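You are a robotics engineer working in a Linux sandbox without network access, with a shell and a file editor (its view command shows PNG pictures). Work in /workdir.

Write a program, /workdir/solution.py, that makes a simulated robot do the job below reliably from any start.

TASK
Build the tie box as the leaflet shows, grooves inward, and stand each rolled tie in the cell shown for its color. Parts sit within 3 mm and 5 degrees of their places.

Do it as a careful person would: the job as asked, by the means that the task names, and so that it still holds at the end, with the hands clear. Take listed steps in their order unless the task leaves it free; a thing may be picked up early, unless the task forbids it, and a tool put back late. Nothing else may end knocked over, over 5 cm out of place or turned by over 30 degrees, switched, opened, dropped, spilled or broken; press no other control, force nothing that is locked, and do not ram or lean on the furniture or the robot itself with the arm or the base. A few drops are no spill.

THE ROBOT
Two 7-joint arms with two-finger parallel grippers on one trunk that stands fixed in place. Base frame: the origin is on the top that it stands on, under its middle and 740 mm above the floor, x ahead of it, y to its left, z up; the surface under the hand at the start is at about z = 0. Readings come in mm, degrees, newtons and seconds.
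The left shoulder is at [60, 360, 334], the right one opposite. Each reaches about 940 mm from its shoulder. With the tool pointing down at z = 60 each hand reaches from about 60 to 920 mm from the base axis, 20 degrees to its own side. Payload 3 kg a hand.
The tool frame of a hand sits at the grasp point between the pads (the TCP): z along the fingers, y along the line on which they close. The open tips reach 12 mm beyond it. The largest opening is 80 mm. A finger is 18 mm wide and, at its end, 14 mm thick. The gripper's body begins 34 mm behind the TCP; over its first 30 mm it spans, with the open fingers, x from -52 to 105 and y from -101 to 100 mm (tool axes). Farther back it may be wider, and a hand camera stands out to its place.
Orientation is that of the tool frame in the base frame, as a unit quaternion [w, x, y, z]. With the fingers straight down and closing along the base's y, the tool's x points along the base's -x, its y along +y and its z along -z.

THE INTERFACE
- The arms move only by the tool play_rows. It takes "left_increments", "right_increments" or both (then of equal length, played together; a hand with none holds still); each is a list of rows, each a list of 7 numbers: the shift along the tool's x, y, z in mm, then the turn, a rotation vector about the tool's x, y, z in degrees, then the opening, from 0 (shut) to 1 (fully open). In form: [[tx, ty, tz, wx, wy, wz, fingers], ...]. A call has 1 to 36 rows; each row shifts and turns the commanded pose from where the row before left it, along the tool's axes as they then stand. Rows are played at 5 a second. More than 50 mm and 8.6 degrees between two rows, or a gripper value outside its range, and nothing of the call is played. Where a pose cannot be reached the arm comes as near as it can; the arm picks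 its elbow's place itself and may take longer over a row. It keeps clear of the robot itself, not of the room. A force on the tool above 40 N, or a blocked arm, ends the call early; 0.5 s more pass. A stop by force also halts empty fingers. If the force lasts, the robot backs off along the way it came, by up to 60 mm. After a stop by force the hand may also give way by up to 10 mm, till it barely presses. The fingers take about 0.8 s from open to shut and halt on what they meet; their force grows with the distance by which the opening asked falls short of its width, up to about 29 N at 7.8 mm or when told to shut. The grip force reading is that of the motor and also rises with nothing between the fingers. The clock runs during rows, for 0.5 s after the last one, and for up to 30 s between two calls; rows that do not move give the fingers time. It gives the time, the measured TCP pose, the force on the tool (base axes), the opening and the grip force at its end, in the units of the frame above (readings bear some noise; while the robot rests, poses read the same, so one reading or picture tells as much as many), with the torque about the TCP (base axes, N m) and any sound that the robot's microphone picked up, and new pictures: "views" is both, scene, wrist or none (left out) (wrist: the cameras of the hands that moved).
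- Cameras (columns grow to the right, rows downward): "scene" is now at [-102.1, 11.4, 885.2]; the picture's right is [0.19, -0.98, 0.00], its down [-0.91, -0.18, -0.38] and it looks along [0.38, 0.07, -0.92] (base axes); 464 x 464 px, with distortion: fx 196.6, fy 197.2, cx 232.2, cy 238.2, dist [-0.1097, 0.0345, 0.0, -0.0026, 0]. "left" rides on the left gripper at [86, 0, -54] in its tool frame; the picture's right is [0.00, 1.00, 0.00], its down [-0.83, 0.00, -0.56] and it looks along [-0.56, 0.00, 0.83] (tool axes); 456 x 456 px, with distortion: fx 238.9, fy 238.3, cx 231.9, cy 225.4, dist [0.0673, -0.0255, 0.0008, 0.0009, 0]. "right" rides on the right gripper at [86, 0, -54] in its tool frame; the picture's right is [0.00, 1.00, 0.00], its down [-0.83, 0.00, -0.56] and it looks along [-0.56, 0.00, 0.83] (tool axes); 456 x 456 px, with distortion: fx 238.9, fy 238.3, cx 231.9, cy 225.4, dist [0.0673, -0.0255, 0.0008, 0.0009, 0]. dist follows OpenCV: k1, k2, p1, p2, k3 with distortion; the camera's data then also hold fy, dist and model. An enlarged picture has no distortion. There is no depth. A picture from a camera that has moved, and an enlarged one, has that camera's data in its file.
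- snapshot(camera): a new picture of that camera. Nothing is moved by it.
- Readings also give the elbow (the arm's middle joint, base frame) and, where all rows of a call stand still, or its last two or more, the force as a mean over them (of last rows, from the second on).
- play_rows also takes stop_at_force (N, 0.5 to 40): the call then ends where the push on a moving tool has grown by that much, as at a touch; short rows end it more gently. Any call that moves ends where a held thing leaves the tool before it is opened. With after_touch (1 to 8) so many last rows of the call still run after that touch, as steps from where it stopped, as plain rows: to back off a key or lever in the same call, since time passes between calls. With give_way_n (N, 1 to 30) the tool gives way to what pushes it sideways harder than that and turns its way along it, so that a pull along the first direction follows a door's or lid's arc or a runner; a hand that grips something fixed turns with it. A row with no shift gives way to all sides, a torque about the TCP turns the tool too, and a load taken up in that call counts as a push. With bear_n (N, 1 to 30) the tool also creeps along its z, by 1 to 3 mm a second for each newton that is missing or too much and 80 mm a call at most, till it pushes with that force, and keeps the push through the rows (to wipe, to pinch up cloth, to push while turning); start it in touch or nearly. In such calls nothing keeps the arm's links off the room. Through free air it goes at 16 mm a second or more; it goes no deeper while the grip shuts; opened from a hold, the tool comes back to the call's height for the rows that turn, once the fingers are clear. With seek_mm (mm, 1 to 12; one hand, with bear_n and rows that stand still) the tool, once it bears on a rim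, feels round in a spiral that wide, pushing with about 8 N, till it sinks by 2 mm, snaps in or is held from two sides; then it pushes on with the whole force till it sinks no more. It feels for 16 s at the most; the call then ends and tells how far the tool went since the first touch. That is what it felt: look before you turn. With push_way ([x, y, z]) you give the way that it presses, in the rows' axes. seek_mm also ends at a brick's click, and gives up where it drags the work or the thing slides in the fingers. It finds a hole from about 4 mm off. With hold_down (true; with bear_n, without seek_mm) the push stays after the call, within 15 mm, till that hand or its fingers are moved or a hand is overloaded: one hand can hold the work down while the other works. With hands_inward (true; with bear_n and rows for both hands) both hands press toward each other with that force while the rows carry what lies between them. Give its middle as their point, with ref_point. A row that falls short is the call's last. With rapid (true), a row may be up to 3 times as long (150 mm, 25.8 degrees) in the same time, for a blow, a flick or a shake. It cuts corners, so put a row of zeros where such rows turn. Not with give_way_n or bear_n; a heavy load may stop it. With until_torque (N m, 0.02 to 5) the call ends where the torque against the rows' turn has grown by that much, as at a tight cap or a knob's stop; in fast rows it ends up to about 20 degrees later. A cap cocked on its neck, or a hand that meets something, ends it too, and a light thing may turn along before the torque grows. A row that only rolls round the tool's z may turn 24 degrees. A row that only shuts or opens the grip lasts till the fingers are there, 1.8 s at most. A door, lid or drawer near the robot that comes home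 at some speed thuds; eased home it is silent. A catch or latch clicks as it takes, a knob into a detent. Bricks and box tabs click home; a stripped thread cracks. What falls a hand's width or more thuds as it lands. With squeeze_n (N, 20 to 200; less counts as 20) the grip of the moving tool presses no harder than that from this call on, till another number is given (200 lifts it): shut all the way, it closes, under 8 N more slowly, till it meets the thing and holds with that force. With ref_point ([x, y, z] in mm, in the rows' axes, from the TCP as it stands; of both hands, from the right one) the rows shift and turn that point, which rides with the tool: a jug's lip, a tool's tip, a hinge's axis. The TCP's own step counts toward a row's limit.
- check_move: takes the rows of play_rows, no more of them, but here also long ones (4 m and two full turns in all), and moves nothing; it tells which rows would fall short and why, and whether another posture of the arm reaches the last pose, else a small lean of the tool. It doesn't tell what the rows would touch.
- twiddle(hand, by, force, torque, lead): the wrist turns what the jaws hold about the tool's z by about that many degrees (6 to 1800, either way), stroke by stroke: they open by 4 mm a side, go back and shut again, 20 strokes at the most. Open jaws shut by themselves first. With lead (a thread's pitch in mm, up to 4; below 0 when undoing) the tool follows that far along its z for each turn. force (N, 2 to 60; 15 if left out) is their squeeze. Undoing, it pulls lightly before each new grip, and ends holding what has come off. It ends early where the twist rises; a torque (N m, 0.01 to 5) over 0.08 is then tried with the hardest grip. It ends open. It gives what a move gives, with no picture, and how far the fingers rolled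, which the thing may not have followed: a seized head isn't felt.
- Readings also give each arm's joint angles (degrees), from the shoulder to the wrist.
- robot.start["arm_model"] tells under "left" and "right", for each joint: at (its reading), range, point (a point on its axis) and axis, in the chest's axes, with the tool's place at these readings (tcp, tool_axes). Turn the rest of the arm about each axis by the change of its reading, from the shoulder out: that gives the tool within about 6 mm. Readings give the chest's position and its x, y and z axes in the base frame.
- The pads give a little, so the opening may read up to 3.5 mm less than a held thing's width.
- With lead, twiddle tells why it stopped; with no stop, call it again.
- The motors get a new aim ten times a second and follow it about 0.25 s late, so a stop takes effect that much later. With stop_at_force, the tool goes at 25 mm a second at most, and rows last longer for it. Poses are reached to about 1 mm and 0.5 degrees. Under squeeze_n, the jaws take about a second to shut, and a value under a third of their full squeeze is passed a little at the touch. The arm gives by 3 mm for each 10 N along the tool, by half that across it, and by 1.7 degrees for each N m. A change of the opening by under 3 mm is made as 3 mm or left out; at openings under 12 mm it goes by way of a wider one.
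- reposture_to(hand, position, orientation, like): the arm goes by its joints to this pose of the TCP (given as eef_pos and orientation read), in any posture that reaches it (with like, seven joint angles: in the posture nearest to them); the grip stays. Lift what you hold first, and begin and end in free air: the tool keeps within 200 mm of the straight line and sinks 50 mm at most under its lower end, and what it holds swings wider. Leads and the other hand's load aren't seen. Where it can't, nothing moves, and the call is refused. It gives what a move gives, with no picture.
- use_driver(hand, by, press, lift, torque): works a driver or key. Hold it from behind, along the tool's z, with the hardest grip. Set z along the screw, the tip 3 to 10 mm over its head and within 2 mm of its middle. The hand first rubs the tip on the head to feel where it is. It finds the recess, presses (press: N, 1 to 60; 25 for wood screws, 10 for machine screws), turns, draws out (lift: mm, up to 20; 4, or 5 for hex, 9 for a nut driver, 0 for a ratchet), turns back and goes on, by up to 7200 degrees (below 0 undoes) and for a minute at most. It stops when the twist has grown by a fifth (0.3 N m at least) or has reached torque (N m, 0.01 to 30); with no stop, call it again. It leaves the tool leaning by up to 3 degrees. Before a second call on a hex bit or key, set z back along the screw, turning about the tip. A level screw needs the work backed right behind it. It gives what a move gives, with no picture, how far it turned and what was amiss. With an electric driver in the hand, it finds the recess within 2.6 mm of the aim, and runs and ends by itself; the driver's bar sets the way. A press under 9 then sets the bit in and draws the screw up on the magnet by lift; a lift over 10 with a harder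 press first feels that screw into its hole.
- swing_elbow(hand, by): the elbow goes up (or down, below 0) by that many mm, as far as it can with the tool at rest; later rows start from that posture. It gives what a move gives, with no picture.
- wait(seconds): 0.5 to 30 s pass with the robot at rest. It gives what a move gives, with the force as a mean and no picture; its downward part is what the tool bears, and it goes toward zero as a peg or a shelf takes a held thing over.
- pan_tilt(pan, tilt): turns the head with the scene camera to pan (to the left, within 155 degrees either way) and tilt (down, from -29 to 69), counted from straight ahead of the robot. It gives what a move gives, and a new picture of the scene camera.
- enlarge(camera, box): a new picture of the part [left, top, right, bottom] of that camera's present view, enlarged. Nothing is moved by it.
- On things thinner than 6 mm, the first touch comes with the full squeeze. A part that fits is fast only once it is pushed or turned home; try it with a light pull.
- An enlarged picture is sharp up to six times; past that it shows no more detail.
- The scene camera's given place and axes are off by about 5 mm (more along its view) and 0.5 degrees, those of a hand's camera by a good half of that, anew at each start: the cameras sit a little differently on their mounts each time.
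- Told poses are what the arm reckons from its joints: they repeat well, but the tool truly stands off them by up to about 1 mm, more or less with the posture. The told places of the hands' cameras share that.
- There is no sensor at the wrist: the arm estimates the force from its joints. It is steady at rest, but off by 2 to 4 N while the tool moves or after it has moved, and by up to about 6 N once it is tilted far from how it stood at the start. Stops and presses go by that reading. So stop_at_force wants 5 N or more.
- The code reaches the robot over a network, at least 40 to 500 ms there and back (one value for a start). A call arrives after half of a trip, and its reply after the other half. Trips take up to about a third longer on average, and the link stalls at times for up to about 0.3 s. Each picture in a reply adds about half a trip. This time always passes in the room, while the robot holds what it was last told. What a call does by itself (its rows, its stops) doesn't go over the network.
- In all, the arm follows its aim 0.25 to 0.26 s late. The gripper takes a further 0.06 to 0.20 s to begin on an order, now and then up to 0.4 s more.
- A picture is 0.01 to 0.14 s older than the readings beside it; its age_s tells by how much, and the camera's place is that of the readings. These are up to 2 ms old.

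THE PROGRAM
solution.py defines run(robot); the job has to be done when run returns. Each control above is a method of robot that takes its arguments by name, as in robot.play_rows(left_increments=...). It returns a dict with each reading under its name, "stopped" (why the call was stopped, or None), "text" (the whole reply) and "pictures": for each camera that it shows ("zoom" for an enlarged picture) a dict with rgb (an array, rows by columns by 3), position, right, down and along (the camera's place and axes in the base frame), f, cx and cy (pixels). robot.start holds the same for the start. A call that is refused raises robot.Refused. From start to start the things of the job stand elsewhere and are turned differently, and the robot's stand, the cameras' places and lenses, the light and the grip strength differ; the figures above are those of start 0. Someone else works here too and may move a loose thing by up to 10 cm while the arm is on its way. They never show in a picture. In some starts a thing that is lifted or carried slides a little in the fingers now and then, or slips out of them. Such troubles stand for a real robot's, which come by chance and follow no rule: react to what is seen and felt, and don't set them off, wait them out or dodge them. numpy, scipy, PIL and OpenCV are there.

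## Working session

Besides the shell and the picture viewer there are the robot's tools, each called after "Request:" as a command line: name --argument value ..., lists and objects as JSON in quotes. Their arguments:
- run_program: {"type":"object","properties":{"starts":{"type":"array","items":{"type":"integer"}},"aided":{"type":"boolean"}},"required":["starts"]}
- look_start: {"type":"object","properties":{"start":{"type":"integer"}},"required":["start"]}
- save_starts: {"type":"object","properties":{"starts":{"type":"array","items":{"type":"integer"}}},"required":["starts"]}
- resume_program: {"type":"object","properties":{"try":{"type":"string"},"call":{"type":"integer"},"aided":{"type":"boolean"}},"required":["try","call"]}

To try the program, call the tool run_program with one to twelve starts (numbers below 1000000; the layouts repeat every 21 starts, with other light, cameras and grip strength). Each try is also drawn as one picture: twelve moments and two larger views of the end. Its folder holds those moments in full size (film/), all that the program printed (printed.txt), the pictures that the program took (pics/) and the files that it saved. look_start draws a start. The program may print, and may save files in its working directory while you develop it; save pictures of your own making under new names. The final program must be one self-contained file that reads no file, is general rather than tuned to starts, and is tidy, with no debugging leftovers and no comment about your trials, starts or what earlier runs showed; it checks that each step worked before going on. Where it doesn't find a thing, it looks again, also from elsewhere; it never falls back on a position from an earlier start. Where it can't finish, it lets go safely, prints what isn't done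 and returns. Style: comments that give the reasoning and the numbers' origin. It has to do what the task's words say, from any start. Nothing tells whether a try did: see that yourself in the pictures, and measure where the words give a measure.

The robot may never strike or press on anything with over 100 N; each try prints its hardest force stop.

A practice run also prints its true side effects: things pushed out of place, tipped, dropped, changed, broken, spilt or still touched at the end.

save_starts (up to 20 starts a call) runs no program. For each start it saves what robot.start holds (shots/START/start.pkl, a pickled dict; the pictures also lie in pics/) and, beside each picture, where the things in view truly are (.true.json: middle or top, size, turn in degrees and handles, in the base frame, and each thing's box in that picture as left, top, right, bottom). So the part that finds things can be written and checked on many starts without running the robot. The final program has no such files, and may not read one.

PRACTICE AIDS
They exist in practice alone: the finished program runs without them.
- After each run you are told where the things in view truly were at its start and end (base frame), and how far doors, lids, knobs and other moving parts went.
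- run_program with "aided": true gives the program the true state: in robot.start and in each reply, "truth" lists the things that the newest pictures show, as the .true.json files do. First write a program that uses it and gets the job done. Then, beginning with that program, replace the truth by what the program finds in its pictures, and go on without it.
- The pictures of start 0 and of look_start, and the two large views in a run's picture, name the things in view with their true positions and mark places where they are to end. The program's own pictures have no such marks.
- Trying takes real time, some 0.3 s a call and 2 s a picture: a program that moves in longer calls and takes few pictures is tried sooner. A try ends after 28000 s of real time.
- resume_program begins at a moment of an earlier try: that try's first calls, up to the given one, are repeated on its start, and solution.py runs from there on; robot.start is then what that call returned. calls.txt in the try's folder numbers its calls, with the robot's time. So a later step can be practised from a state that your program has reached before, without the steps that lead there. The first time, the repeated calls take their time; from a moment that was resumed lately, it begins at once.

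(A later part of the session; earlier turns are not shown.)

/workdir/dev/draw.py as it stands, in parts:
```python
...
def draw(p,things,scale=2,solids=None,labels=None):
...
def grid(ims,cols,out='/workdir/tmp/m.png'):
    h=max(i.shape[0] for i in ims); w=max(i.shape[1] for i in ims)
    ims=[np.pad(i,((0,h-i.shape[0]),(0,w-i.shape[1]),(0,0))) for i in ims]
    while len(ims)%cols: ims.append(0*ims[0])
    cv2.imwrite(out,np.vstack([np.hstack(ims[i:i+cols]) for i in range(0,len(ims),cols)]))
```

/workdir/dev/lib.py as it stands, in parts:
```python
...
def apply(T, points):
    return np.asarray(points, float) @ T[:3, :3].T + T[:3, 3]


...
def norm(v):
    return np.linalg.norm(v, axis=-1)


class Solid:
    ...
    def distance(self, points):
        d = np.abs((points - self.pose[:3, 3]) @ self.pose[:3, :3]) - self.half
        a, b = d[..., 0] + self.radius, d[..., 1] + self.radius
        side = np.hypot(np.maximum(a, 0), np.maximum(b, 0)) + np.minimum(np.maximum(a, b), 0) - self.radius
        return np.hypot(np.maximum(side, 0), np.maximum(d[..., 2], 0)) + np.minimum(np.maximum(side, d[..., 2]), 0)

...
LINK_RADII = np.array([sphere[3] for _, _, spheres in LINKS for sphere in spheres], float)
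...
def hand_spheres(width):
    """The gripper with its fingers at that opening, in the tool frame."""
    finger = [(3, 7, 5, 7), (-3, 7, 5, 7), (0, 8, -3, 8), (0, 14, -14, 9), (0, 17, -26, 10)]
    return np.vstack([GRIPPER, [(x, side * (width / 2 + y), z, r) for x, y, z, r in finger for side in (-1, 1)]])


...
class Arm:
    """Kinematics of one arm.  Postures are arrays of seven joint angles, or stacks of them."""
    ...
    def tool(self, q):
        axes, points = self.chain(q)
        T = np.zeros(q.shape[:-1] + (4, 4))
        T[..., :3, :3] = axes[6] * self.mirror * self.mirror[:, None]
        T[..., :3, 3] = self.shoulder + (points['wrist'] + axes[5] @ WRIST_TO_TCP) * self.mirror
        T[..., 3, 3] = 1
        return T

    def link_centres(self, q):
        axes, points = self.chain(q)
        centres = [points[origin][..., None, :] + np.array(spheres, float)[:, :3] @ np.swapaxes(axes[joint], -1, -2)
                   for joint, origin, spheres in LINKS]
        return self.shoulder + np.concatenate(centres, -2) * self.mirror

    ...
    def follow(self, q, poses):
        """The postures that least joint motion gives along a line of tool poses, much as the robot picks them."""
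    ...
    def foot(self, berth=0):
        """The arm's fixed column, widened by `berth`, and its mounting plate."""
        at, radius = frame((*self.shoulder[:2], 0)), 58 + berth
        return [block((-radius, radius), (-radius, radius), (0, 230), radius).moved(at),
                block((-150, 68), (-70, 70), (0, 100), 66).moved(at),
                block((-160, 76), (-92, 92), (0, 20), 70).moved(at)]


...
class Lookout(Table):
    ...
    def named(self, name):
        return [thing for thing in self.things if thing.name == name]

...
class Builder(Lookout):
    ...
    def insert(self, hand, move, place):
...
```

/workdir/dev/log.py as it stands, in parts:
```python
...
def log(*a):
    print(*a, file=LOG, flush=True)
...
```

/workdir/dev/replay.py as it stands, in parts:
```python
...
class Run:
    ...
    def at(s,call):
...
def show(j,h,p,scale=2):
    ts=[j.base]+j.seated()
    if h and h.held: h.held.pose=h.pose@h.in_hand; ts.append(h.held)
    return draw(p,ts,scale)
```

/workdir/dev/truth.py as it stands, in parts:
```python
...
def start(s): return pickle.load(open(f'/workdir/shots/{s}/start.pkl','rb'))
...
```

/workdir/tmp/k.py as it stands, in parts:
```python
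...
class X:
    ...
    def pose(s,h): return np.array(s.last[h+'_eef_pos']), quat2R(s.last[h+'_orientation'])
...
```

```bash
cd /workdir && ls runs/019_start7; sed -n 232,252p runs/019_start7/log.txt | cut -c1-260; sed -n 1,5p runs/019_start7/calls.txt; grep -n "^18[0-5]" runs/019_start7/calls.txt | cut -c1-400; for s in 2 17 9 16; do echo "--- $s"; grep -nE "TROUBLE|Trouble:|DROPPED|SLID|REFUSED|short by|adjust" runs/019_start$s/log.txt | cut -c1-330 | head -30; done
```

```text
calls.txt
film
film.png
log.txt
pics
printed.txt
solution.py
states.pkl
#177 t238 rows r 2 [ 285.  -144.    53.3] F [ 0.  -0.2  0.7] w 23.9 right joints allow a turn about the tool's z of: [140.0, -200.0] 
gripped 23.9 [ 0.46  0.59 -0.1   0.08 -0.01 -0.21] [ 0.  -0.2  0.7]
#178 t239 rows r 3 [ 285.2 -143.9  108.6] F [-2.2 -0.1  0. ] w 23.9 right joints allow a turn about the tool's z of: [140.0, -190.0] 
#179 t241 rep r [383.  32. 201.] [ 49.   3.   3. 138. -18.  35. -75.]  
#180 t243 rep r [432. 189. 339.] [  46.    9.   10.  116.  -18.   30. -129.]  
#181 t245 rep r [212. 296. 126.] [  43.   38.   33.  112.  -25.   20. -192.] OFF 3.1 
#183 pic right [0, 0, 456, 456]
  load 0.97 416 [ 0.04 -0.11 -0.04  0.02  0.48 -0.  ] 
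  box 0.91 1000 [-0.1  -0.94  0.05  0.03 -0.   -0.03] z 0.05 tilt 0.03
#184 t247 rows r 5 [211.8 296.7 115.6] F [ 0.   0.4 -0.7] w 23.9 right hand out of reach, approached as far as the arm can: row 1 (row 1: the arm would meet the robot's body; short by 5.0 mm and 0.0 degrees) right joints allow a turn about the tool's z of: [36
TROUBLE Traceback (most recent call last):
  File "solution.py", line 1531, in carry
    return hand.move(*[self.base.pose @ seat @ inv(hand.in_hand) for seat in seats], **options)
           ~~~~~~~~~^^^^^^^^^^^^^^^^^^^^^^^^^^^^^^^^^^^^^^^^^^^^^^^^^^^^^^^^^^^^^^^^^^^^^^^^^^^
  File "solution.py", line 523, in move
    raise Trouble(f'the {self.name} arm cannot go there')
<run_path>.Trouble: the right arm cannot go there

#186 t250 rows l 2 [-87.3 765.1 425.5] F [0.7 1.3 0.5] w 35.9 left joints allow a turn about the tool's z of: [220.0, -120.0] 
#188 t254 rows r 3 [210.7 296.  164.6] F [ 0.3  0.1 -0.5] w 23.9 right joints allow a turn about the tool's z of: [40.0, -40.0] 
===== set down corner post right [ 500. -180.] 29.999999999999996
1 1.2 s play_rows
2 2.5 s play_rows
3 4.2 s reposture_to
4 5.5 s wait
5 7.5 s reposture_to
180:180 242.9 s reposture_to
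181:181 245.2 s reposture_to
182:182 246.4 s wait
183:183 246.5 s enlarge
184:184 247.4 s play_rows
185:185 248.9 s wait
--- 2
192:#153 t239 rows r 5 [238.9 294.7 117.2] F [-1.6 -0.6 -0.2] w 23.9 right hand out of reach, approached as far as the arm can: row 1 (row 1: the arm would meet the robot's body; short by 8.0 mm and 0.0 degrees) right joints allow a turn about the tool's z of: [180.0, -50.0] 
193:TROUBLE Traceback (most recent call last):
199:<run_path>.Trouble: the right arm cannot go there
241:#189 t310 rows r 5 [240.1 294.3 116.1] F [-1.8 -0.5  1.3] w 23.9 right hand out of reach, approached as far as the arm can: row 1 (row 1: the arm would meet the robot's body; short by 6.0 mm and 0.0 degrees) right joints allow a turn about the tool's z of: [260.0, -60.0] 
242:TROUBLE Traceback (most recent call last):
248:<run_path>.Trouble: the right arm cannot go there
290:#225 t378 rows r 5 [240.2 294.7 116.3] F [-2.   1.3  0.3] w 23.9 right hand out of reach, approached as far as the arm can: row 1 (row 1: the arm would meet the robot's body; short by 6.0 mm and 0.0 degrees) right joints allow a turn about the tool's z of: [300.0, -60.0] 
291:TROUBLE Traceback (most recent call last):
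297:<run_path>.Trouble: the right arm cannot go there
338:#260 t448 rows r 5 [239.4 294.3 116.4] F [-1.3  0.3 -0.8] w 23.9 right hand out of reach, approached as far as the arm can: row 1 (row 1: the arm would meet the robot's body; short by 7.0 mm and 0.0 degrees) right joints allow a turn about the tool's z of: [250.0, -50.0] 
339:TROUBLE Traceback (most recent call last):
345:<run_path>.Trouble: the right arm cannot go there
931:#580 reposture_to REFUSED it found no way there; nothing moved [-27.16 -16.1   35.98 160.72  88.37  -0.71 -52.74]
1062:===== adjust short wall right [-0.5   2.28  1.4   1.24 -0.07  0.14]
1081:===== adjust long divider right [1.32 1.87 1.11 1.35 0.16 0.18]
1126:===== adjust corner post right [-0.89 -0.76  0.02 -0.16  0.31 -4.35]
1143:===== adjust long wall right [ 0.76  1.04  1.89  1.98 -0.18 -0.02]
1159:===== adjust long wall right [-0.18  0.71 -2.09  2.36 -0.34  0.14]
1177:===== adjust short wall right [ 0.74  0.22 -1.98  1.89 -0.07  0.02]
--- 17
531:#345 reposture_to REFUSED it found no way there; nothing moved [-30.94  -6.29  17.11 163.94 -97.3    0.96 -48.8 ]
693:  load 0.95 644 [ 1.67  0.05  2.01  0.06  0.65 -0.06] SLID
977:===== adjust long wall right [-0.57  0.78 -2.19  2.02 -0.25  0.12]
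1016:#577 reposture_to REFUSED it found no way there; nothing moved [74.11 49.25 -3.5  81.31 65.2  59.08 61.  ]
1019:#580 reposture_to REFUSED it found no way there; nothing moved [74.11 49.25 -3.5  81.31 65.2  59.08 61.  ]
1020:TROUBLE Traceback (most recent call last):
1026:<run_path>.Trouble: the left arm cannot go there: it found no way there; nothing moved
1048:#592 reposture_to REFUSED it found no way there; nothing moved [66.57 56.37  5.2  68.27 49.06 70.44 61.  ]
1050:#594 reposture_to REFUSED it found no way there; nothing moved [66.57 56.37  5.2  68.27 49.06 70.44 61.  ]
1051:TROUBLE Traceback (most recent call last):
1057:<run_path>.Trouble: the left arm cannot go there: it found no way there; nothing moved
1078:#605 reposture_to REFUSED it found no way there; nothing moved [64.15 49.53 10.31 82.14 54.99 53.42 64.  ]
1081:#608 reposture_to REFUSED it found no way there; nothing moved [64.15 49.53 10.31 82.14 54.99 53.42 64.  ]
1082:TROUBLE Traceback (most recent call last):
1088:<run_path>.Trouble: the left arm cannot go there: it found no way there; nothing moved
1110:#620 reposture_to REFUSED it found no way there; nothing moved [75.42 56.83 -9.11 67.39 60.36 75.64 58.  ]
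1112:#622 reposture_to REFUSED it found no way there; nothing moved [75.42 56.83 -9.11 67.39 60.36 75.64 58.  ]
1113:TROUBLE Traceback (most recent call last):
1119:<run_path>.Trouble: the left arm cannot go there: it found no way there; nothing moved
1141:#634 reposture_to REFUSED it found no way there; nothing moved [59.71 57.27 16.04 69.01 39.97 66.89 64.  ]
1143:#636 reposture_to REFUSED it found no way there; nothing moved [59.71 57.27 16.04 69.01 39.97 66.89 64.  ]
1144:TROUBLE Traceback (most recent call last):
1150:<run_path>.Trouble: the left arm cannot go there: it found no way there; nothing moved
1161:<run_path>.Trouble: a step keeps failing
--- 9
712:  load 0.84 708 [ 1.32  0.17  0.96  0.    1.73 -0.06] SLID
771:===== adjust long wall left [-0.13  1.46  2.58  1.76  0.08 -0.02]
819:===== adjust corner post left [-0.44 -0.69 -0.05 -0.24 -0.06 -3.71]
836:===== adjust long wall right [-0.04  0.45 -2.16  2.21  0.1  -0.16]
870:===== adjust corner post right [-0.92 -0.76 -0.6   0.29  0.46  4.1 ]
886:===== adjust long wall left [-0.14  1.82  1.33  1.74 -0.03  0.01]
978:TROUBLE Traceback (most recent call last):
984:<run_path>.Trouble: the left arm was stopped: stopped in row 4 (left hand): the force on the tool passed its limit at 42 N (the readings are from after the stop); the commanded pose is now the measured one
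1038:TROUBLE Traceback (most recent call last):
1044:<run_path>.Trouble: the left arm was stopped: stopped in row 4 (left hand): the force on the tool passed its limit at 40 N (the readings are from after the stop); the commanded pose is now the measured one
1097:TROUBLE Traceback (most recent call last):
1103:<run_path>.Trouble: the left arm was stopped: stopped in row 4 (left hand): the force on the tool passed its limit at 40 N (the readings are from after the stop); the commanded pose is now the measured one
1259:TROUBLE Traceback (most recent call last):
1265:<run_path>.Trouble: the left arm was stopped: stopped in row 4 (left hand): the force on the tool passed its limit at 40 N (the readings are from after the stop); the commanded pose is now the measured one
1377:TROUBLE Traceback (most recent call last):
1378:  File "solution.py", line 1636, in adjust
1383:<run_path>.Trouble: no hand can reach there
1428:TROUBLE Traceback (most recent call last):
1429:  File "solution.py", line 1636, in adjust
1434:<run_path>.Trouble: no hand can reach there
1479:TROUBLE Traceback (most recent call last):
1480:  File "solution.py", line 1636, in adjust
1485:<run_path>.Trouble: no hand can reach there
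1530:TROUBLE Traceback (most recent call last):
1531:  File "solution.py", line 1636, in adjust
1536:<run_path>.Trouble: no hand can reach there
1581:TROUBLE Traceback (most recent call last):
1582:  File "solution.py", line 1636, in adjust
1587:<run_path>.Trouble: no hand can reach there
1598:<run_path>.Trouble: a step keeps failing
--- 16
122:TROUBLE Traceback (most recent call last):
128:<run_path>.Trouble: the corner post is not where it was
198:TROUBLE Traceback (most recent call last):
204:<run_path>.Trouble: the corner post is not where it was
232:TROUBLE Traceback (most recent call last):
238:<run_path>.Trouble: the corner post is not where it was
266:TROUBLE Traceback (most recent call last):
272:<run_path>.Trouble: the corner post is not where it was
300:TROUBLE Traceback (most recent call last):
306:<run_path>.Trouble: the corner post is not where it was
317:<run_path>.Trouble: a step keeps failing
```

```bash
cd /workdir; cat dev/util.py dev/truth.py dev/draw.py; cat tmp/feas.py
```

```text
import numpy as np, cv2, json
np.set_printoptions(precision=2, suppress=True, linewidth=160)
def load(path):
    d=json.load(open(path[:-4]+'.json'))
    for k in ['position','right','down','along','dist']:
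        if k in d: d[k]=np.array(d[k],float)
    d['rgb']=cv2.imread(path)[...,::-1].copy(); return d
def project(pic, P):
    d = np.atleast_2d(P) - pic['position']
    x = d @ pic['right'] / (d @ pic['along']); y = d @ pic['down'] / (d @ pic['along'])
    k = pic.get('dist', np.zeros(5)); r2 = x*x+y*y
    g = 1 + k[0]*r2 + k[1]*r2*r2
    return np.c_[pic['cx']+pic['f']*(x*g+2*k[2]*x*y+k[3]*(r2+2*x*x)), pic['cy']+pic.get('fy',pic['f'])*(y*g+k[2]*(r2+2*y*y)+2*k[3]*x*y)]
def ray(pic,uv):
    uv=np.atleast_2d(uv).astype(float)
    K=np.array([[pic['f'],0,pic['cx']],[0,pic.get('fy',pic['f']),pic['cy']],[0,0,1]])
    n=cv2.undistortPoints(uv[:,None],K,pic.get('dist',np.zeros(5)))[:,0]
    return n[:,:1]*pic['right']+n[:,1:]*pic['down']+pic['along']
def onz(pic,uv,z):
    r=ray(pic,uv); return pic['position']+r*((z-pic['position'][2])/r[:,2:])
def rect(pic,c,yaw,hx,hy,res):
    a=np.radians(yaw); ex=np.array([np.cos(a),np.sin(a),0]); ey=np.array([-np.sin(a),np.cos(a),0])
    X,Y=np.meshgrid(np.arange(-hx,hx,res),np.arange(hy,-hy,-res))
    P=np.array(c,float)+X[...,None]*ex+Y[...,None]*ey
    uv=project(pic,P.reshape(-1,3)).reshape(*X.shape,2).astype(np.float32)
    return cv2.remap(pic['rgb'],uv[...,0],uv[...,1],cv2.INTER_CUBIC)
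def peaks(prof,res,x0,thr=0.15):
    from scipy.ndimage import gaussian_filter1d
    g=np.linalg.norm(gaussian_filter1d(prof.astype(float),1.5,axis=0,order=1),axis=1)
    out=[]
    for i in range(1,len(g)-1):
        if g[i]>g[i-1] and g[i]>=g[i+1] and g[i]>thr*g.max():
            out.append((round(float(x0+res*(i+0.5*(g[i-1]-g[i+1])/(g[i-1]-2*g[i]+g[i+1]))),2),round(float(g[i]),1)))
    return out
def plane(pic,o,ex,ey,xr,yr,res,grid=20):
    X,Y=np.meshgrid(np.arange(*xr,res),np.arange(yr[1],yr[0],-res))
    P=np.array(o,float)+X[...,None]*np.array(ex,float)+Y[...,None]*np.array(ey,float)
    uv=project(pic,P.reshape(-1,3)).reshape(*X.shape,2).astype(np.float32)
    im=cv2.remap(pic['rgb'],uv[...,0],uv[...,1],cv2.INTER_CUBIC)[...,::-1].copy()
    if grid:
        ov=im.copy()
        for g in range(-2000,2000,grid):
            u=int(round((g-xr[0])/res)); v=int(round((yr[1]-g)/res))
            cv2.line(ov,(u,0),(u,9999),(0,255,255),1); cv2.line(ov,(0,v),(9999,v),(0,255,255),1)
        im=cv2.addWeighted(im,.75,ov,.25,0)
        for g in range(-2000,2000,grid*2):
            u=int(round((g-xr[0])/res)); v=int(round((yr[1]-g)/res))
            cv2.putText(im,str(g),(u,im.shape[0]-4),0,.4,(0,0,255),1); cv2.putText(im,str(g),(0,v),0,.4,(0,0,255),1)
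    return im
def tri(*obs):
    A=np.zeros((3,3));b=np.zeros(3)
    for pic,uv in obs:
        r=ray(pic,uv)[0]; r/=np.linalg.norm(r); M=np.eye(3)-np.outer(r,r); A+=M; b+=M@pic['position']
    return np.linalg.solve(A,b)
import json,glob,pickle,numpy as np
def truth(s):
    out=[]
    for f in glob.glob(f'/workdir/shots/{s}/pics/*.true.json'):
        for t in json.load(open(f))['things']:
            if not any(t['name']==o['name'] and np.allclose(t['centre'],o['centre']) for o in out): out.append(t)
    return out
def start(s): return pickle.load(open(f'/workdir/shots/{s}/start.pkl','rb'))
def tiles(s): return sorted(glob.glob(glob.glob(f'/workdir/runs/00[89]_start{s}')[0]+'/pics/*zoom.png'))
from lib import *
def draw(p,things,scale=2,solids=None,labels=None):
    im=cv2.resize(np.clip(p.rgb[...,::-1]*1.3,0,255).astype(np.uint8),None,fx=scale,fy=scale,interpolation=cv2.INTER_CUBIC)
    for i,t in enumerate(things):
        others=[s for o in things if o is not t for s in o.solids] if solids is None else solids
        pts,_=visible_edges(p,t.shape,t.pose,others,3)
        for u,v in (p.pixels(apply(t.pose,pts))+.5)*scale-.5: cv2.circle(im,(int(round(u)),int(round(v))),0 if scale<2 else 1,(255,255,0),-1)
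        if len(pts) and labels:
            u,v=p.pixels(t.pose[:3,3])*scale; cv2.putText(im,labels[i],(int(u),int(v)+10),0,.45,(0,255,255),1)
    return im
def grid(ims,cols,out='/workdir/tmp/m.png'):
    h=max(i.shape[0] for i in ims); w=max(i.shape[1] for i in ims)
    ims=[np.pad(i,((0,h-i.shape[0]),(0,w-i.shape[1]),(0,0))) for i in ims]
    while len(ims)%cols: ims.append(0*ims[0])
    cv2.imwrite(out,np.vstack([np.hstack(ims[i:i+cols]) for i in range(0,len(ims),cols)]))
import sys,time; sys.path.insert(0,'dev')
from util import *; from truth import *; from lib import *
L=pickle.load(open('dev/layouts.pkl','rb'))
class R: pass
def world(s):
    r=R(); r.start=start(s); t=Table([Hand(r,n) for n in ('left','right')])
    for n,T in L[s]['things']:
        if n=='rack':
            t.things+=[Thing(m,BOARDS[m],T@U) for m,U in RACKED]
        if n=='can' and T[0,3]<500: continue
        t.things.append(Thing('corner post' if n=='post' else n,dict(leaflet=LEAFLET,can=CAN,base=BASE,rack=RACK,post=POST,**TIES)[n],T))
    t.room=[block((-500,1500),(L[s]['right']-170,-2000),(-100,1500)),block((L[s]['back'],2000),(-2000,2000),(-100,1500))]
    return t
def desc(m):
    if m.hand is None: return '--'
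    lean=np.degrees(np.arcsin(m.grip[2,0]))
    return f'{m.hand.name[0]}{m.cost:.0f}'+('!%d'%m.pick[0][0] if abs(m.pick[0][0])>115 else '')+('!!%d'%m.place[0][0] if abs(m.place[0][0])>115 else '')+(f'/{lean:.0f}°' if abs(lean)>1 else '')+(f'@{m.grip[0,3]:.0f}' if abs(m.grip[0,3])>22 else '')
if __name__=='__main__':
  for s in map(int,sys.argv[1:]):
    t=world(s); t0=time.time(); base=[x for x in t.things if x.name=='base'][0]; out=[]
    if s==0: print([h.arm.tool(h.rest)[:3,3] for h in t.hands])
    for name,seats in STEPS+[(c,[T]) for c,T in zip(('green','purple','white','red','blue','yellow'),CELLS)]:
        parts=[x for x in t.things if x.name==name]; tg=[base.pose@T for T in seats]
        if not parts: continue
        M=[t.plan(p,tg) for p in parts]
        r,c=linear_sum_assignment(np.minimum([[m.cost for m in row] for row in M],1e4))
        out.append(name[:1]+name.split()[-1][:1]+':'+','.join(desc(M[i][j]) for i,j in zip(r,c)))
        for i,j in zip(r,c): parts[i].pose=tg[j]
    print(s,*out,f'{time.time()-t0:.0f}s',flush=True)
```

```bash
cd /workdir && cat > tmp/body.py <<'EOF'
import sys,re,glob; sys.path.insert(0,'dev')
from replay import *
st=start(0)
arms={'l':Arm('left',st),'r':Arm('right',st)}
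def parse(v): return np.array([float(x) for x in v.split()])
for f in sorted(glob.glob('runs/01[79]_start*/log.txt')):
    q={}
    for line in open(f):
        m=re.match(r'#(\d+) t\d+ rep (\w) \[(.*?)\] \[(.*?)\]',line)
        if m: q[m[2]]=parse(m[4])
        m=re.match(r'#(\d+) t\d+ rows (\w) \d+ \[(.*?)\].*meet the robot',line)
        if m:
            a=arms[m[2]]; o=arms['l' if m[2]=='r' else 'r']
            T=a.tool(q[m[2]]); T[:3,3]=parse(m[3]); qq=a.follow(q[m[2]],[T])[0]
            hs=hand_spheres(24); c=apply(T,hs[:,:3]); 
            L=a.link_centres(qq); oq=q['l' if m[2]=='r' else 'r']; OL=o.link_centres(oq)
            d=norm(L[:,None]-OL[None])-LINK_RADII[:,None]-LINK_RADII[None]; i,j=np.unravel_index(d.argmin(),d.shape)
            d2=norm(c[:,None]-OL[None])-hs[:,3][:,None]-LINK_RADII[None]; i2,j2=np.unravel_index(d2.argmin(),d2.shape)
            ft=[(s.distance(c)-hs[:,3]) for s in o.foot()]
            print(f[5:-8],m[1],qq.round(),T[:3,3],'link',d.min().round(),i,j,'hand-link',d2.min().round(),i2,j2,'foot',[(x.min().round(),int(x.argmin())) for x in ft],'yaxis',T[:3,1],'z',T[:3,2])
EOF
OMP_NUM_THREADS=1 python tmp/body.py | sed 's/np.float64//g'
```

```text
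019_start2 153 [  71.   35.    4.  105.    0.   31. -189.] [238.9 294.7 117.2] link 58.0 21 2 hand-link 37.0 1 4 foot [((38.0), 3), ((66.0), 3), ((121.0), 25)] yaxis [ 0.99 -0.12 -0.01] z [ 0.01  0.16 -0.99]
019_start2 189 [  69.   33.    6.  113.    1.   14. -189.] [240.1 294.3 116.1] link 84.0 22 2 hand-link 53.0 1 4 foot [((43.0), 3), ((65.0), 3), ((121.0), 25)] yaxis [ 0.99 -0.15 -0.  ] z [ 0.05  0.35 -0.94]
019_start2 225 [  62.   34.   12.  112.  -10.   14. -183.] [240.2 294.7 116.3] link 83.0 22 2 hand-link 53.0 1 4 foot [((43.0), 3), ((65.0), 3), ((121.0), 25)] yaxis [ 0.99 -0.12  0.  ] z [ 0.05  0.34 -0.94]
019_start2 260 [  59.   36.   16.  104.  -13.   32. -181.] [239.4 294.3 116.4] link 58.0 21 2 hand-link 37.0 1 4 foot [((39.0), 3), ((65.0), 3), ((121.0), 25)] yaxis [ 0.99 -0.12 -0.01] z [ 0.01  0.15 -0.99]
019_start4 158 [  57.   38.   18.  107.  -12.   18. -190.] [240.4 317.9 118.2] link 72.0 22 2 hand-link 46.0 1 4 foot [((39.0), 3), ((64.0), 3), ((120.0), 25)] yaxis [1.   0.02 0.  ] z [-0.01  0.34 -0.94]
019_start4 194 [  63.   39.   13.  100.   -8.   33. -193.] [240.5 317.9 118.4] link 49.0 21 2 hand-link 32.0 1 4 foot [((35.0), 3), ((64.0), 3), ((120.0), 25)] yaxis [ 1.    0.03 -0.  ] z [-0.01  0.18 -0.98]
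019_start4 230 [  52.   39.   21.  111.  -18.    4. -188.] [241.4 317.8 115.4] link 95.0 22 2 hand-link 63.0 4 4 foot [((45.0), 3), ((62.0), 3), ((118.0), 25)] yaxis [1.   0.03 0.01] z [-0.    0.5  -0.87]
019_start4 266 [  46.   41.   29.  105.  -30.   22. -179.] [240.8 317.9 118.2] link 71.0 22 2 hand-link 46.0 1 4 foot [((39.0), 3), ((64.0), 3), ((120.0), 25)] yaxis [1.   0.02 0.  ] z [-0.01  0.34 -0.94]
019_start4 301 [  47.   41.   25.  110.  -33.    5. -176.] [241.  318.3 116.1] link 94.0 22 2 hand-link 62.0 4 4 foot [((43.0), 3), ((61.0), 3), ((118.0), 25)] yaxis [1.   0.01 0.01] z [-0.    0.5  -0.86]
019_start7 184 [  44.   39.   32.  111.  -25.   20. -192.] [211.8 296.7 115.6] link 74.0 22 2 hand-link 50.0 20 4 foot [((45.0), 3), ((66.0), 3), ((104.0), 23)] yaxis [ 0.98  0.2  -0.01] z [-0.08  0.33 -0.94]
019_start7 220 [  52.   37.   25.  106.  -20.   32. -194.] [212.  296.9 116.2] link 46.0 21 2 hand-link 43.0 1 4 foot [((36.0), 3), ((63.0), 3), ((104.0), 23)] yaxis [0.98 0.2  0.01] z [-0.03  0.17 -0.98]
019_start7 257 [  35.   44.   41.  109.  -41.   24. -181.] [211.5 297.4 114.8] link 73.0 22 2 hand-link 51.0 20 4 foot [((43.0), 3), ((64.0), 3), ((103.0), 25)] yaxis [ 0.98  0.19 -0.01] z [-0.07  0.33 -0.94]
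019_start7 303 [  43.   41.   35.  105.  -32.   34. -187.] [211.4 296.4 117. ] link 47.0 21 2 hand-link 44.0 1 4 foot [((37.0), 3), ((63.0), 3), ((105.0), 23)] yaxis [0.98 0.21 0.01] z [-0.03  0.18 -0.98]
```

```bash
cd /workdir && sed -n 1005,1030p runs/019_start17/log.txt | cut -c1-200; grep -n "=====" runs/019_start17/log.txt | cut -c1-150;  echo; sed -n 105,130p runs/019_start16/log.txt | cut -c1-200; echo; sed -n 955,980p runs/019_start9/log.txt | cut -c1-220
```

```text
  seat short wall 0.99 True [ 0.42 -0.21  0.08 -0.2  -0.   -0.13]
  seat short wall 0.97 True [ 0.24 -0.13 -1.64  1.16  0.16 -0.08]
  seat long divider 1.00 True [ 0.22 -0.09  0.39 -0.22 -0.03  0.12]
  seat cross divider 1.00 True [ 0.07 -0.3   0.06 -0.02  0.01  0.14]
  seat cross divider 1.00 True [-0.31  0.57 -0.24 -0.15 -0.03  0.36]
===== green tie left 91 lean 50 [ 0.   0.  70.6] [-71.   35.5]
#571 t895 rows l 2 [-86.8 765.6 425.8] F [-0.8  1.1  0.9] w 66.1 left joints allow a turn about the tool's z of: [220.0, -120.0] 
#572 t898 rep r [ 423. -392.  454.] [ -5. -36.  -0. 135.  -0.  80.   0.]  
#574 t903 rep l [463. 495. 841.] [-66. -34.  24.  86.  22.  77.  27.]  
#575 t906 rep l [624. 282. 659.] [-19.  -8.  15.  91.  37.  78.  22.]  
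#576 t909 rep l [ 521. -106.  397.] [29. 17.  3. 94. 53. 78. 16.]  
#577 reposture_to REFUSED it found no way there; nothing moved [74.11 49.25 -3.5  81.31 65.2  59.08 61.  ]
#578 t910 rep l [ 444. -227.  317.] [42. 28.  3. 90. 56. 71. 31.] OFF 2.2 
#579 t912 rep l [ 328. -322.  225.] [60. 39. -2. 86. 62. 66. 46.]  
#580 reposture_to REFUSED it found no way there; nothing moved [74.11 49.25 -3.5  81.31 65.2  59.08 61.  ]
TROUBLE Traceback (most recent call last):
  File "solution.py", line 547, in reposture
    self.reposture(part, depth + 1)
    ~~~~~~~~~~~~~~^^^^^^^^^^^^^^^^^
  File "solution.py", line 546, in reposture
    raise Trouble(f'the {self.name} arm cannot go there: {refusal}') from None
<run_path>.Trouble: the left arm cannot go there: it found no way there; nothing moved

#582 t916 rows l 2 [ 328.8 -321.6  225.1] F [-3.1  1.3  1.7] w 71.9 left joints allow a turn about the tool's z of: [260.0, -70.0] 
#584 t919 rows r 2 [ 423.1 -392.   453.9] F [1.2 1.4 1.2] w 20.9 right joints allow a turn about the tool's z of: [160.0, -270.0] 
#585 t920 rep r [ 423. -392.  454.] [ -5. -36.  -0. 135.  -0.  80.   0.]  
70:===== corner post right 0 lean 0 [ 0.  0. 51.] [-108.5   73. ]
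109:===== corner post left 1 lean 0 [ 0.  0. 51.] [108.5  73. ]
164:===== corner post left 8 lean 0 [ 0.  0. 51.] [108.5 -73. ]
219:===== set down blue tie right [ 520. -320.] -90.00000000000001
229:===== corner post right 25 lean 0 [ 0.  0. 51.] [-108.5  -73. ]
276:===== long wall left 46 lean 0 [16.  0. 41.] [ 0. 73.]
373:===== long wall left 64 lean 30 [-2.  0. 44.] [  0. -73.]
441:===== short wall left 66 lean 10 [19.5   0.   42.04] [108.5   0. ]
517:===== short wall left 98 lean 10 [-19.5    0.    42.04] [-108.5    0. ]
603:===== long divider left 43 lean 30 [-20.5   0.   40. ] [0. 0.]
736:===== cross divider right 63 lean 0 [-27.   0.  37.] [35.5  0. ]
859:===== cross divider left 62 lean 30 [-27.   0.  40.] [-35.5   0. ]
977:===== adjust long wall right [-0.57  0.78 -2.19  2.02 -0.25  0.12]
1010:===== green tie left 91 lean 50 [ 0.   0.  70.6] [-71.   35.5]
1045:===== green tie left 94 lean 50 [ 0.   0.  70.6] [-71.   35.5]
1076:===== green tie left 94 lean 50 [ 0.   0.  70.6] [-71.   35.5]
1107:===== green tie left 95 lean 50 [ 0.   0.  70.6] [-71.   35.5]
1138:===== green tie left 98 lean 50 [ 0.   0.  70.6] [-71.   35.5]

#98 t134 rows r 2 [291.3 182.   32.8] F [-1.   2.6  1. ] w 7.9 right joints allow a turn about the tool's z of: [80.0, -320.0] 
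gripped 7.9 [ 0.22  0.3   0.2  -0.12 -0.34  0.08] [-1.   2.6  1. ]
#99 t139 rows r 5 [374.5 126.4  32.4] F [-0.6 -1.2  1.9] w 7.9 right joints allow a turn about the tool's z of: [90.0, -310.0] 
#100 t141 rows r 2 [374.4 126.8  32.5] F [-0.1  0.7  3.1] w 19.8 right joints allow a turn about the tool's z of: [90.0, -310.0] 
#101 t142 rows r 3 [374.3 125.7  87.5] F [0.2 1.9 1.8] w 19.8 right joints allow a turn about the tool's z of: [90.0, -300.0] 
#102 t144 rep r [357. 206. 234.] [ 57.  22.   1. 104.  25.  58.  73.]  
#104 pic right [44, 0, 406, 362]
  box 1.00 1680 [-0.01  7.47 -2.   -0.   -0.    0.29] z -2.00 tilt 0.00
===== corner post right 0 lean 0 [ 0.  0. 51.] [-108.5  -73. ]
#105 t152 rows r 2 [357.  206.5 233.9] F [-1.1  1.3  2. ] w 37.8 right joints allow a turn about the tool's z of: [50.0, -330.0] 
#106 t155 rep r [304. 175. 182.] [ 62.  18.   0. 117.  16.  46.  11.]  
#107 t157 rep r [249. 135. 139.] [ 68.  15.   1. 131.   8.  36. -51.]  
#108 t159 rep r [190.  85. 106.] [  74.   11.   -0.  144.    0.   25. -113.]  
#110 pic right [0, 0, 456, 456]
  locate corner post 0.98 True [190.21  84.97] [0.1  0.26 0.21]
#111 pic right [170, 163, 287, 280]
  locate corner post 0.53 False [189.8   85.02] [ 0.4  -0.1   0.14]
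TROUBLE Traceback (most recent call last):
  File "solution.py", line 1769, in fill
    if self.take(parts[i], move):
       ~~~~~~~~~^^^^^^^^^^^^^^^^
  File "solution.py", line 1477, in take
    raise Trouble(f'the {thing.name} is not where it was')
<run_path>.Trouble: the corner post is not where it was

#113 t163 rows l 2 [-88.1 765.1 425.4] F [ 0.6 -1.2  0.9] w 79.9 left joints allow a turn about the tool's z of: [220.0, -120.0] 

#549 t848 rep r [ 429. -130.  317.] [ 39. -19.  -8. 141.  -0.  57. -36.]  
#550 t850 rep r [ 423. -392.  454.] [ -5. -36.  -0. 135.  -0.  80.   0.]  
#552 t855 rep l [486. 663. 393.] [-41. -11.   2. 124.  13.  59.  32.]  
#553 t858 rep l [552.  18. 362.] [ 14.  -2.  19. 124.  26.  38.  64.] OFF 10.8 
#554 t862 rep l [  50. -166.  123.] [ 68.  16.  21. 137.  34.  22.  88.]  
#556 pic left [0, 0, 456, 456]
  locate purple tie 0.68 True [  49.5 -164. ] [-0.5  2.5  0. ]
#557 pic left [152, 170, 333, 351]
  locate purple tie 0.70 True [  49.5 -164. ] [0. 0. 0.]
#558 t865 rows l 1 [  48.9 -164.1  123.2] F [ 1.1 -1.1 -0.1] w 66.0 left joints allow a turn about the tool's z of: [360.0, -30.0] 
#559 t868 rows l 3 [  49.6 -164.1   68.1] F [ 1.  -0.9  1.4] w 66.0 left joints allow a turn about the tool's z of: [280.0, -40.0] 
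#560 t870 rows l 2 [  49.9 -164.2   68.4] F [ 0.7 -0.3  3.9] w 52.0 left joints allow a turn about the tool's z of: [280.0, -40.0] 
gripped 52.0 [-0.11 -0.37 -0.41 -0.2  -0.03 -0.17] [ 0.7 -0.3  3.9]
#561 t872 rows l 3 [  49.1 -163.5  123.5] F [ 0.4  0.2 -1.8] w 52.0 left joints allow a turn about the tool's z of: [360.0, -30.0] 
#562 t874 rep l [ 300. -151.  318.] [ 54.  -1.   9. 125.  14.  46.  43.] OFF 8.3 
#563 t876 rep l [308. -44. 239.] [ 51.  -5.   8. 140.  -7.  46.  -4.] OFF 7.6 
#564 t878 rep l [298.  62. 178.] [ 65.  -9.  -8. 154. -29.  45. -50.]  
#566 pic left [0, 0, 456, 456]
  box 0.89 3076 [-0.36  0.19 -0.46  0.09  0.04 -0.4 ] z -0.46 tilt 0.10
#567 t882 rows l 5 [297.8  62.4 140.6] F [0.7 1.  1.3] w 52.0 left joints allow a turn about the tool's z of: [160.0, -160.0] 
#568 pic left [0, 0, 456, 456]
  box 0.86 3248 [-0.24  0.04 -0.05  0.09  0.05 -0.02] z -0.51 tilt 0.21
#569 t886 rows l 4 [297.9  61.8  86.2] F [ 0.6 -0.6 -0.1] w 52.0 left joints allow a turn about the tool's z of: [170.0, -160.0] stopped in row 4 (left hand): the force on the tool passed its limit at 42 N (the readings 
TROUBLE Traceback (most recent call last):
  File "solution.py", line 1531, in carry
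    return hand.move(*[self.base.pose @ seat @ inv(hand.in_hand) for seat in seats], **options)
```

```bash
cd /workdir && sed -n 60,104p runs/019_start16/log.txt | cut -c1-200; python - <<'EOF'
import sys; sys.path.insert(0,'dev')
from replay import *
r=Run('019_start16')
j,h,p=r.at(111)
t=min(j.named('corner post'),key=lambda t:norm(t.pose[:2,3]-(190,85)))
a=draw(p,[t],1.5); b=draw(p,[],1.5)
j,h,p=r.at(104); c=show(j,h,p,1.5)
r=Run('019_start9'); j,h,p=r.at(568); d=show(j,h,p,1.5)
grid([a,b,c,d],2)
EOF
```

```text
#62 pic scene [214, 210, 291, 287]
  locate corner post 1.00 True [186.64  84.22] [  -1.36    0.22 -172.62]
#63 pic scene [309, 203, 386, 280]
  locate corner post 1.00 True [ 346.13 -210.84] [-1.87  1.16 60.52]
#64 pic scene [204, 135, 281, 212]
leaflet 1.0 0.9959944324760592 [3 4 5 0 1 2] [-4.33 -1.86 -0.48 -0.71 -0.12 -0.57]
===== slide 198.24176668639214 [-108.5  -73.     0. ] [ 83.26 -55.38   0.02] 13.249516380244028
#65 t82 rows r 2 [ 422.9 -391.8  454.4] F [0.4 1.5 2.8] w 65.9 right joints allow a turn about the tool's z of: [180.0, -270.0] 
#66 t84 rep l [274. 695. 443.] [-56. -28.  -1. 130.  -1.  80.   0.]  
#67 t87 rep l [-88. 765. 426.] [-107.  -20.   -3.  125.   -1.   80.    1.] OFF 3.2 
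#69 t90 rep r [ 478. -220.  356.] [ 20. -20.  -1. 136.   0.  63. -64.]  
#70 t92 rep r [421. -38. 242.] [  37.   -4.    5.  138.    1.   46. -128.] OFF 6.4 
#71 t95 rep r [270.  85. 121.] [  62.   12.    3.  139.   -2.   29. -189.] OFF 5.7 
#73 pic right [0, 0, 456, 456]
  locate blue tie 0.66 True [271.5  87. ] [2. 2. 0.]
  locate yellow tie 0.61 False [228.5 -15.5] [4.5 5.  0. ]
#74 pic right [124, 237, 281, 394]
  locate yellow tie 0.71 True [228.  -16.5] [4. 4. 0.]
  locate corner post 0.96 True [190.27  85.24] [-3.74 -0.55 -0.62]
#75 pic right [131, 120, 313, 302]
  locate blue tie 0.69 True [271.5  86.5] [ 0.  -0.5  0. ]
#76 t98 rows r 1 [271.5  86.4 120.8] F [-1.5  1.9  1.7] w 65.9 right joints allow a turn about the tool's z of: [350.0, -20.0] 
#77 t100 rows r 3 [271.3  87.2  66.2] F [-1.7  1.5  3.4] w 65.9 right joints allow a turn about the tool's z of: [350.0, -60.0] 
#78 t102 rows r 2 [271.5  87.   66.3] F [-1.2  2.4  1.8] w 51.5 right joints allow a turn about the tool's z of: [350.0, -60.0] 
gripped 51.5 [ 0.48 -0.13 -0.3   0.18  0.14 -0.21] [-1.2  2.4  1.8]
#79 t103 rows r 3 [270.7  86.6 120.9] F [-0.2  1.3  0.9] w 51.5 right joints allow a turn about the tool's z of: [350.0, -20.0] 
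===== set down blue tie right [ 500. -180.] -59.99999999999999
#80 t106 rep r [387.  67. 183.] [  54.    8.   -2.  135.   -0.   29. -129.]  
#81 t108 rep r [495.  13. 252.] [ 50.   4. -10. 131.   1.  30. -70.] OFF 6.8 
#82 t111 rep r [586. -72. 326.] [ 44.   0. -16. 127.   2.  30.  -9.] OFF 9.6 
#83 t113 rep r [ 554. -125.  218.] [ 34.   5.  -8. 135.   1.  30.  36.]  
#84 t115 rep r [ 500. -180.  126.] [ 22.   9.  -0. 142.   0.  28.  82.]  
#86 t117 rows r 3 [ 499.9 -179.4   78.7] F [-1.3 -0.7  2.2] w 51.5 right joints allow a turn about the tool's z of: [80.0, -330.0] 
#87 t118 rows r 1 [ 499.7 -179.4   66.1] F [-2.2  1.1  5.2] w 51.5 right joints allow a turn about the tool's z of: [80.0, -340.0] 
#88 t120 rows r 2 [ 499.8 -179.4   66.1] F [-1.1  0.5  2. ] w 58.3 right joints allow a turn about the tool's z of: [80.0, -330.0] 
#89 t121 rows r 3 [ 499.2 -179.6  124.2] F [ 0.2 -0.7  1.7] w 58.3 right joints allow a turn about the tool's z of: [40.0, -330.0] 
#90 pic right [146, 133, 310, 297]
  locate blue tie 0.66 True [ 498.68 -179.9 ] [-0.5 -1.   0. ]
#91 t123 rows r 2 [ 499.4 -179.5  124. ] F [ 0.2 -0.6  1.9] w 20.5 right joints allow a turn about the tool's z of: [40.0, -330.0] 
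#92 t125 rep r [560.  83. 357.] [ 48.   8.  -6. 113.   1.  33.  73.]  
#93 t126 rep r [290. 182.  88.] [ 64.  28.   3. 119.  -3.  33.  71.]  
#95 pic right [0, 0, 456, 456]
  box 0.95 1052 [-0.71 -1.05 -0.98  0.02 -0.13  0.04] z -1.06 tilt 0.11
#96 t130 rows r 1 [291.4 181.9  88.2] F [0.6 2.  1.4] w 20.5 right joints allow a turn about the tool's z of: [80.0, -310.0] 
#97 t132 rows r 3 [291.7 181.6  32.8] F [-0.1  0.1  2.8] w 20.5 right joints allow a turn about the tool's z of: [80.0, -320.0] 
```

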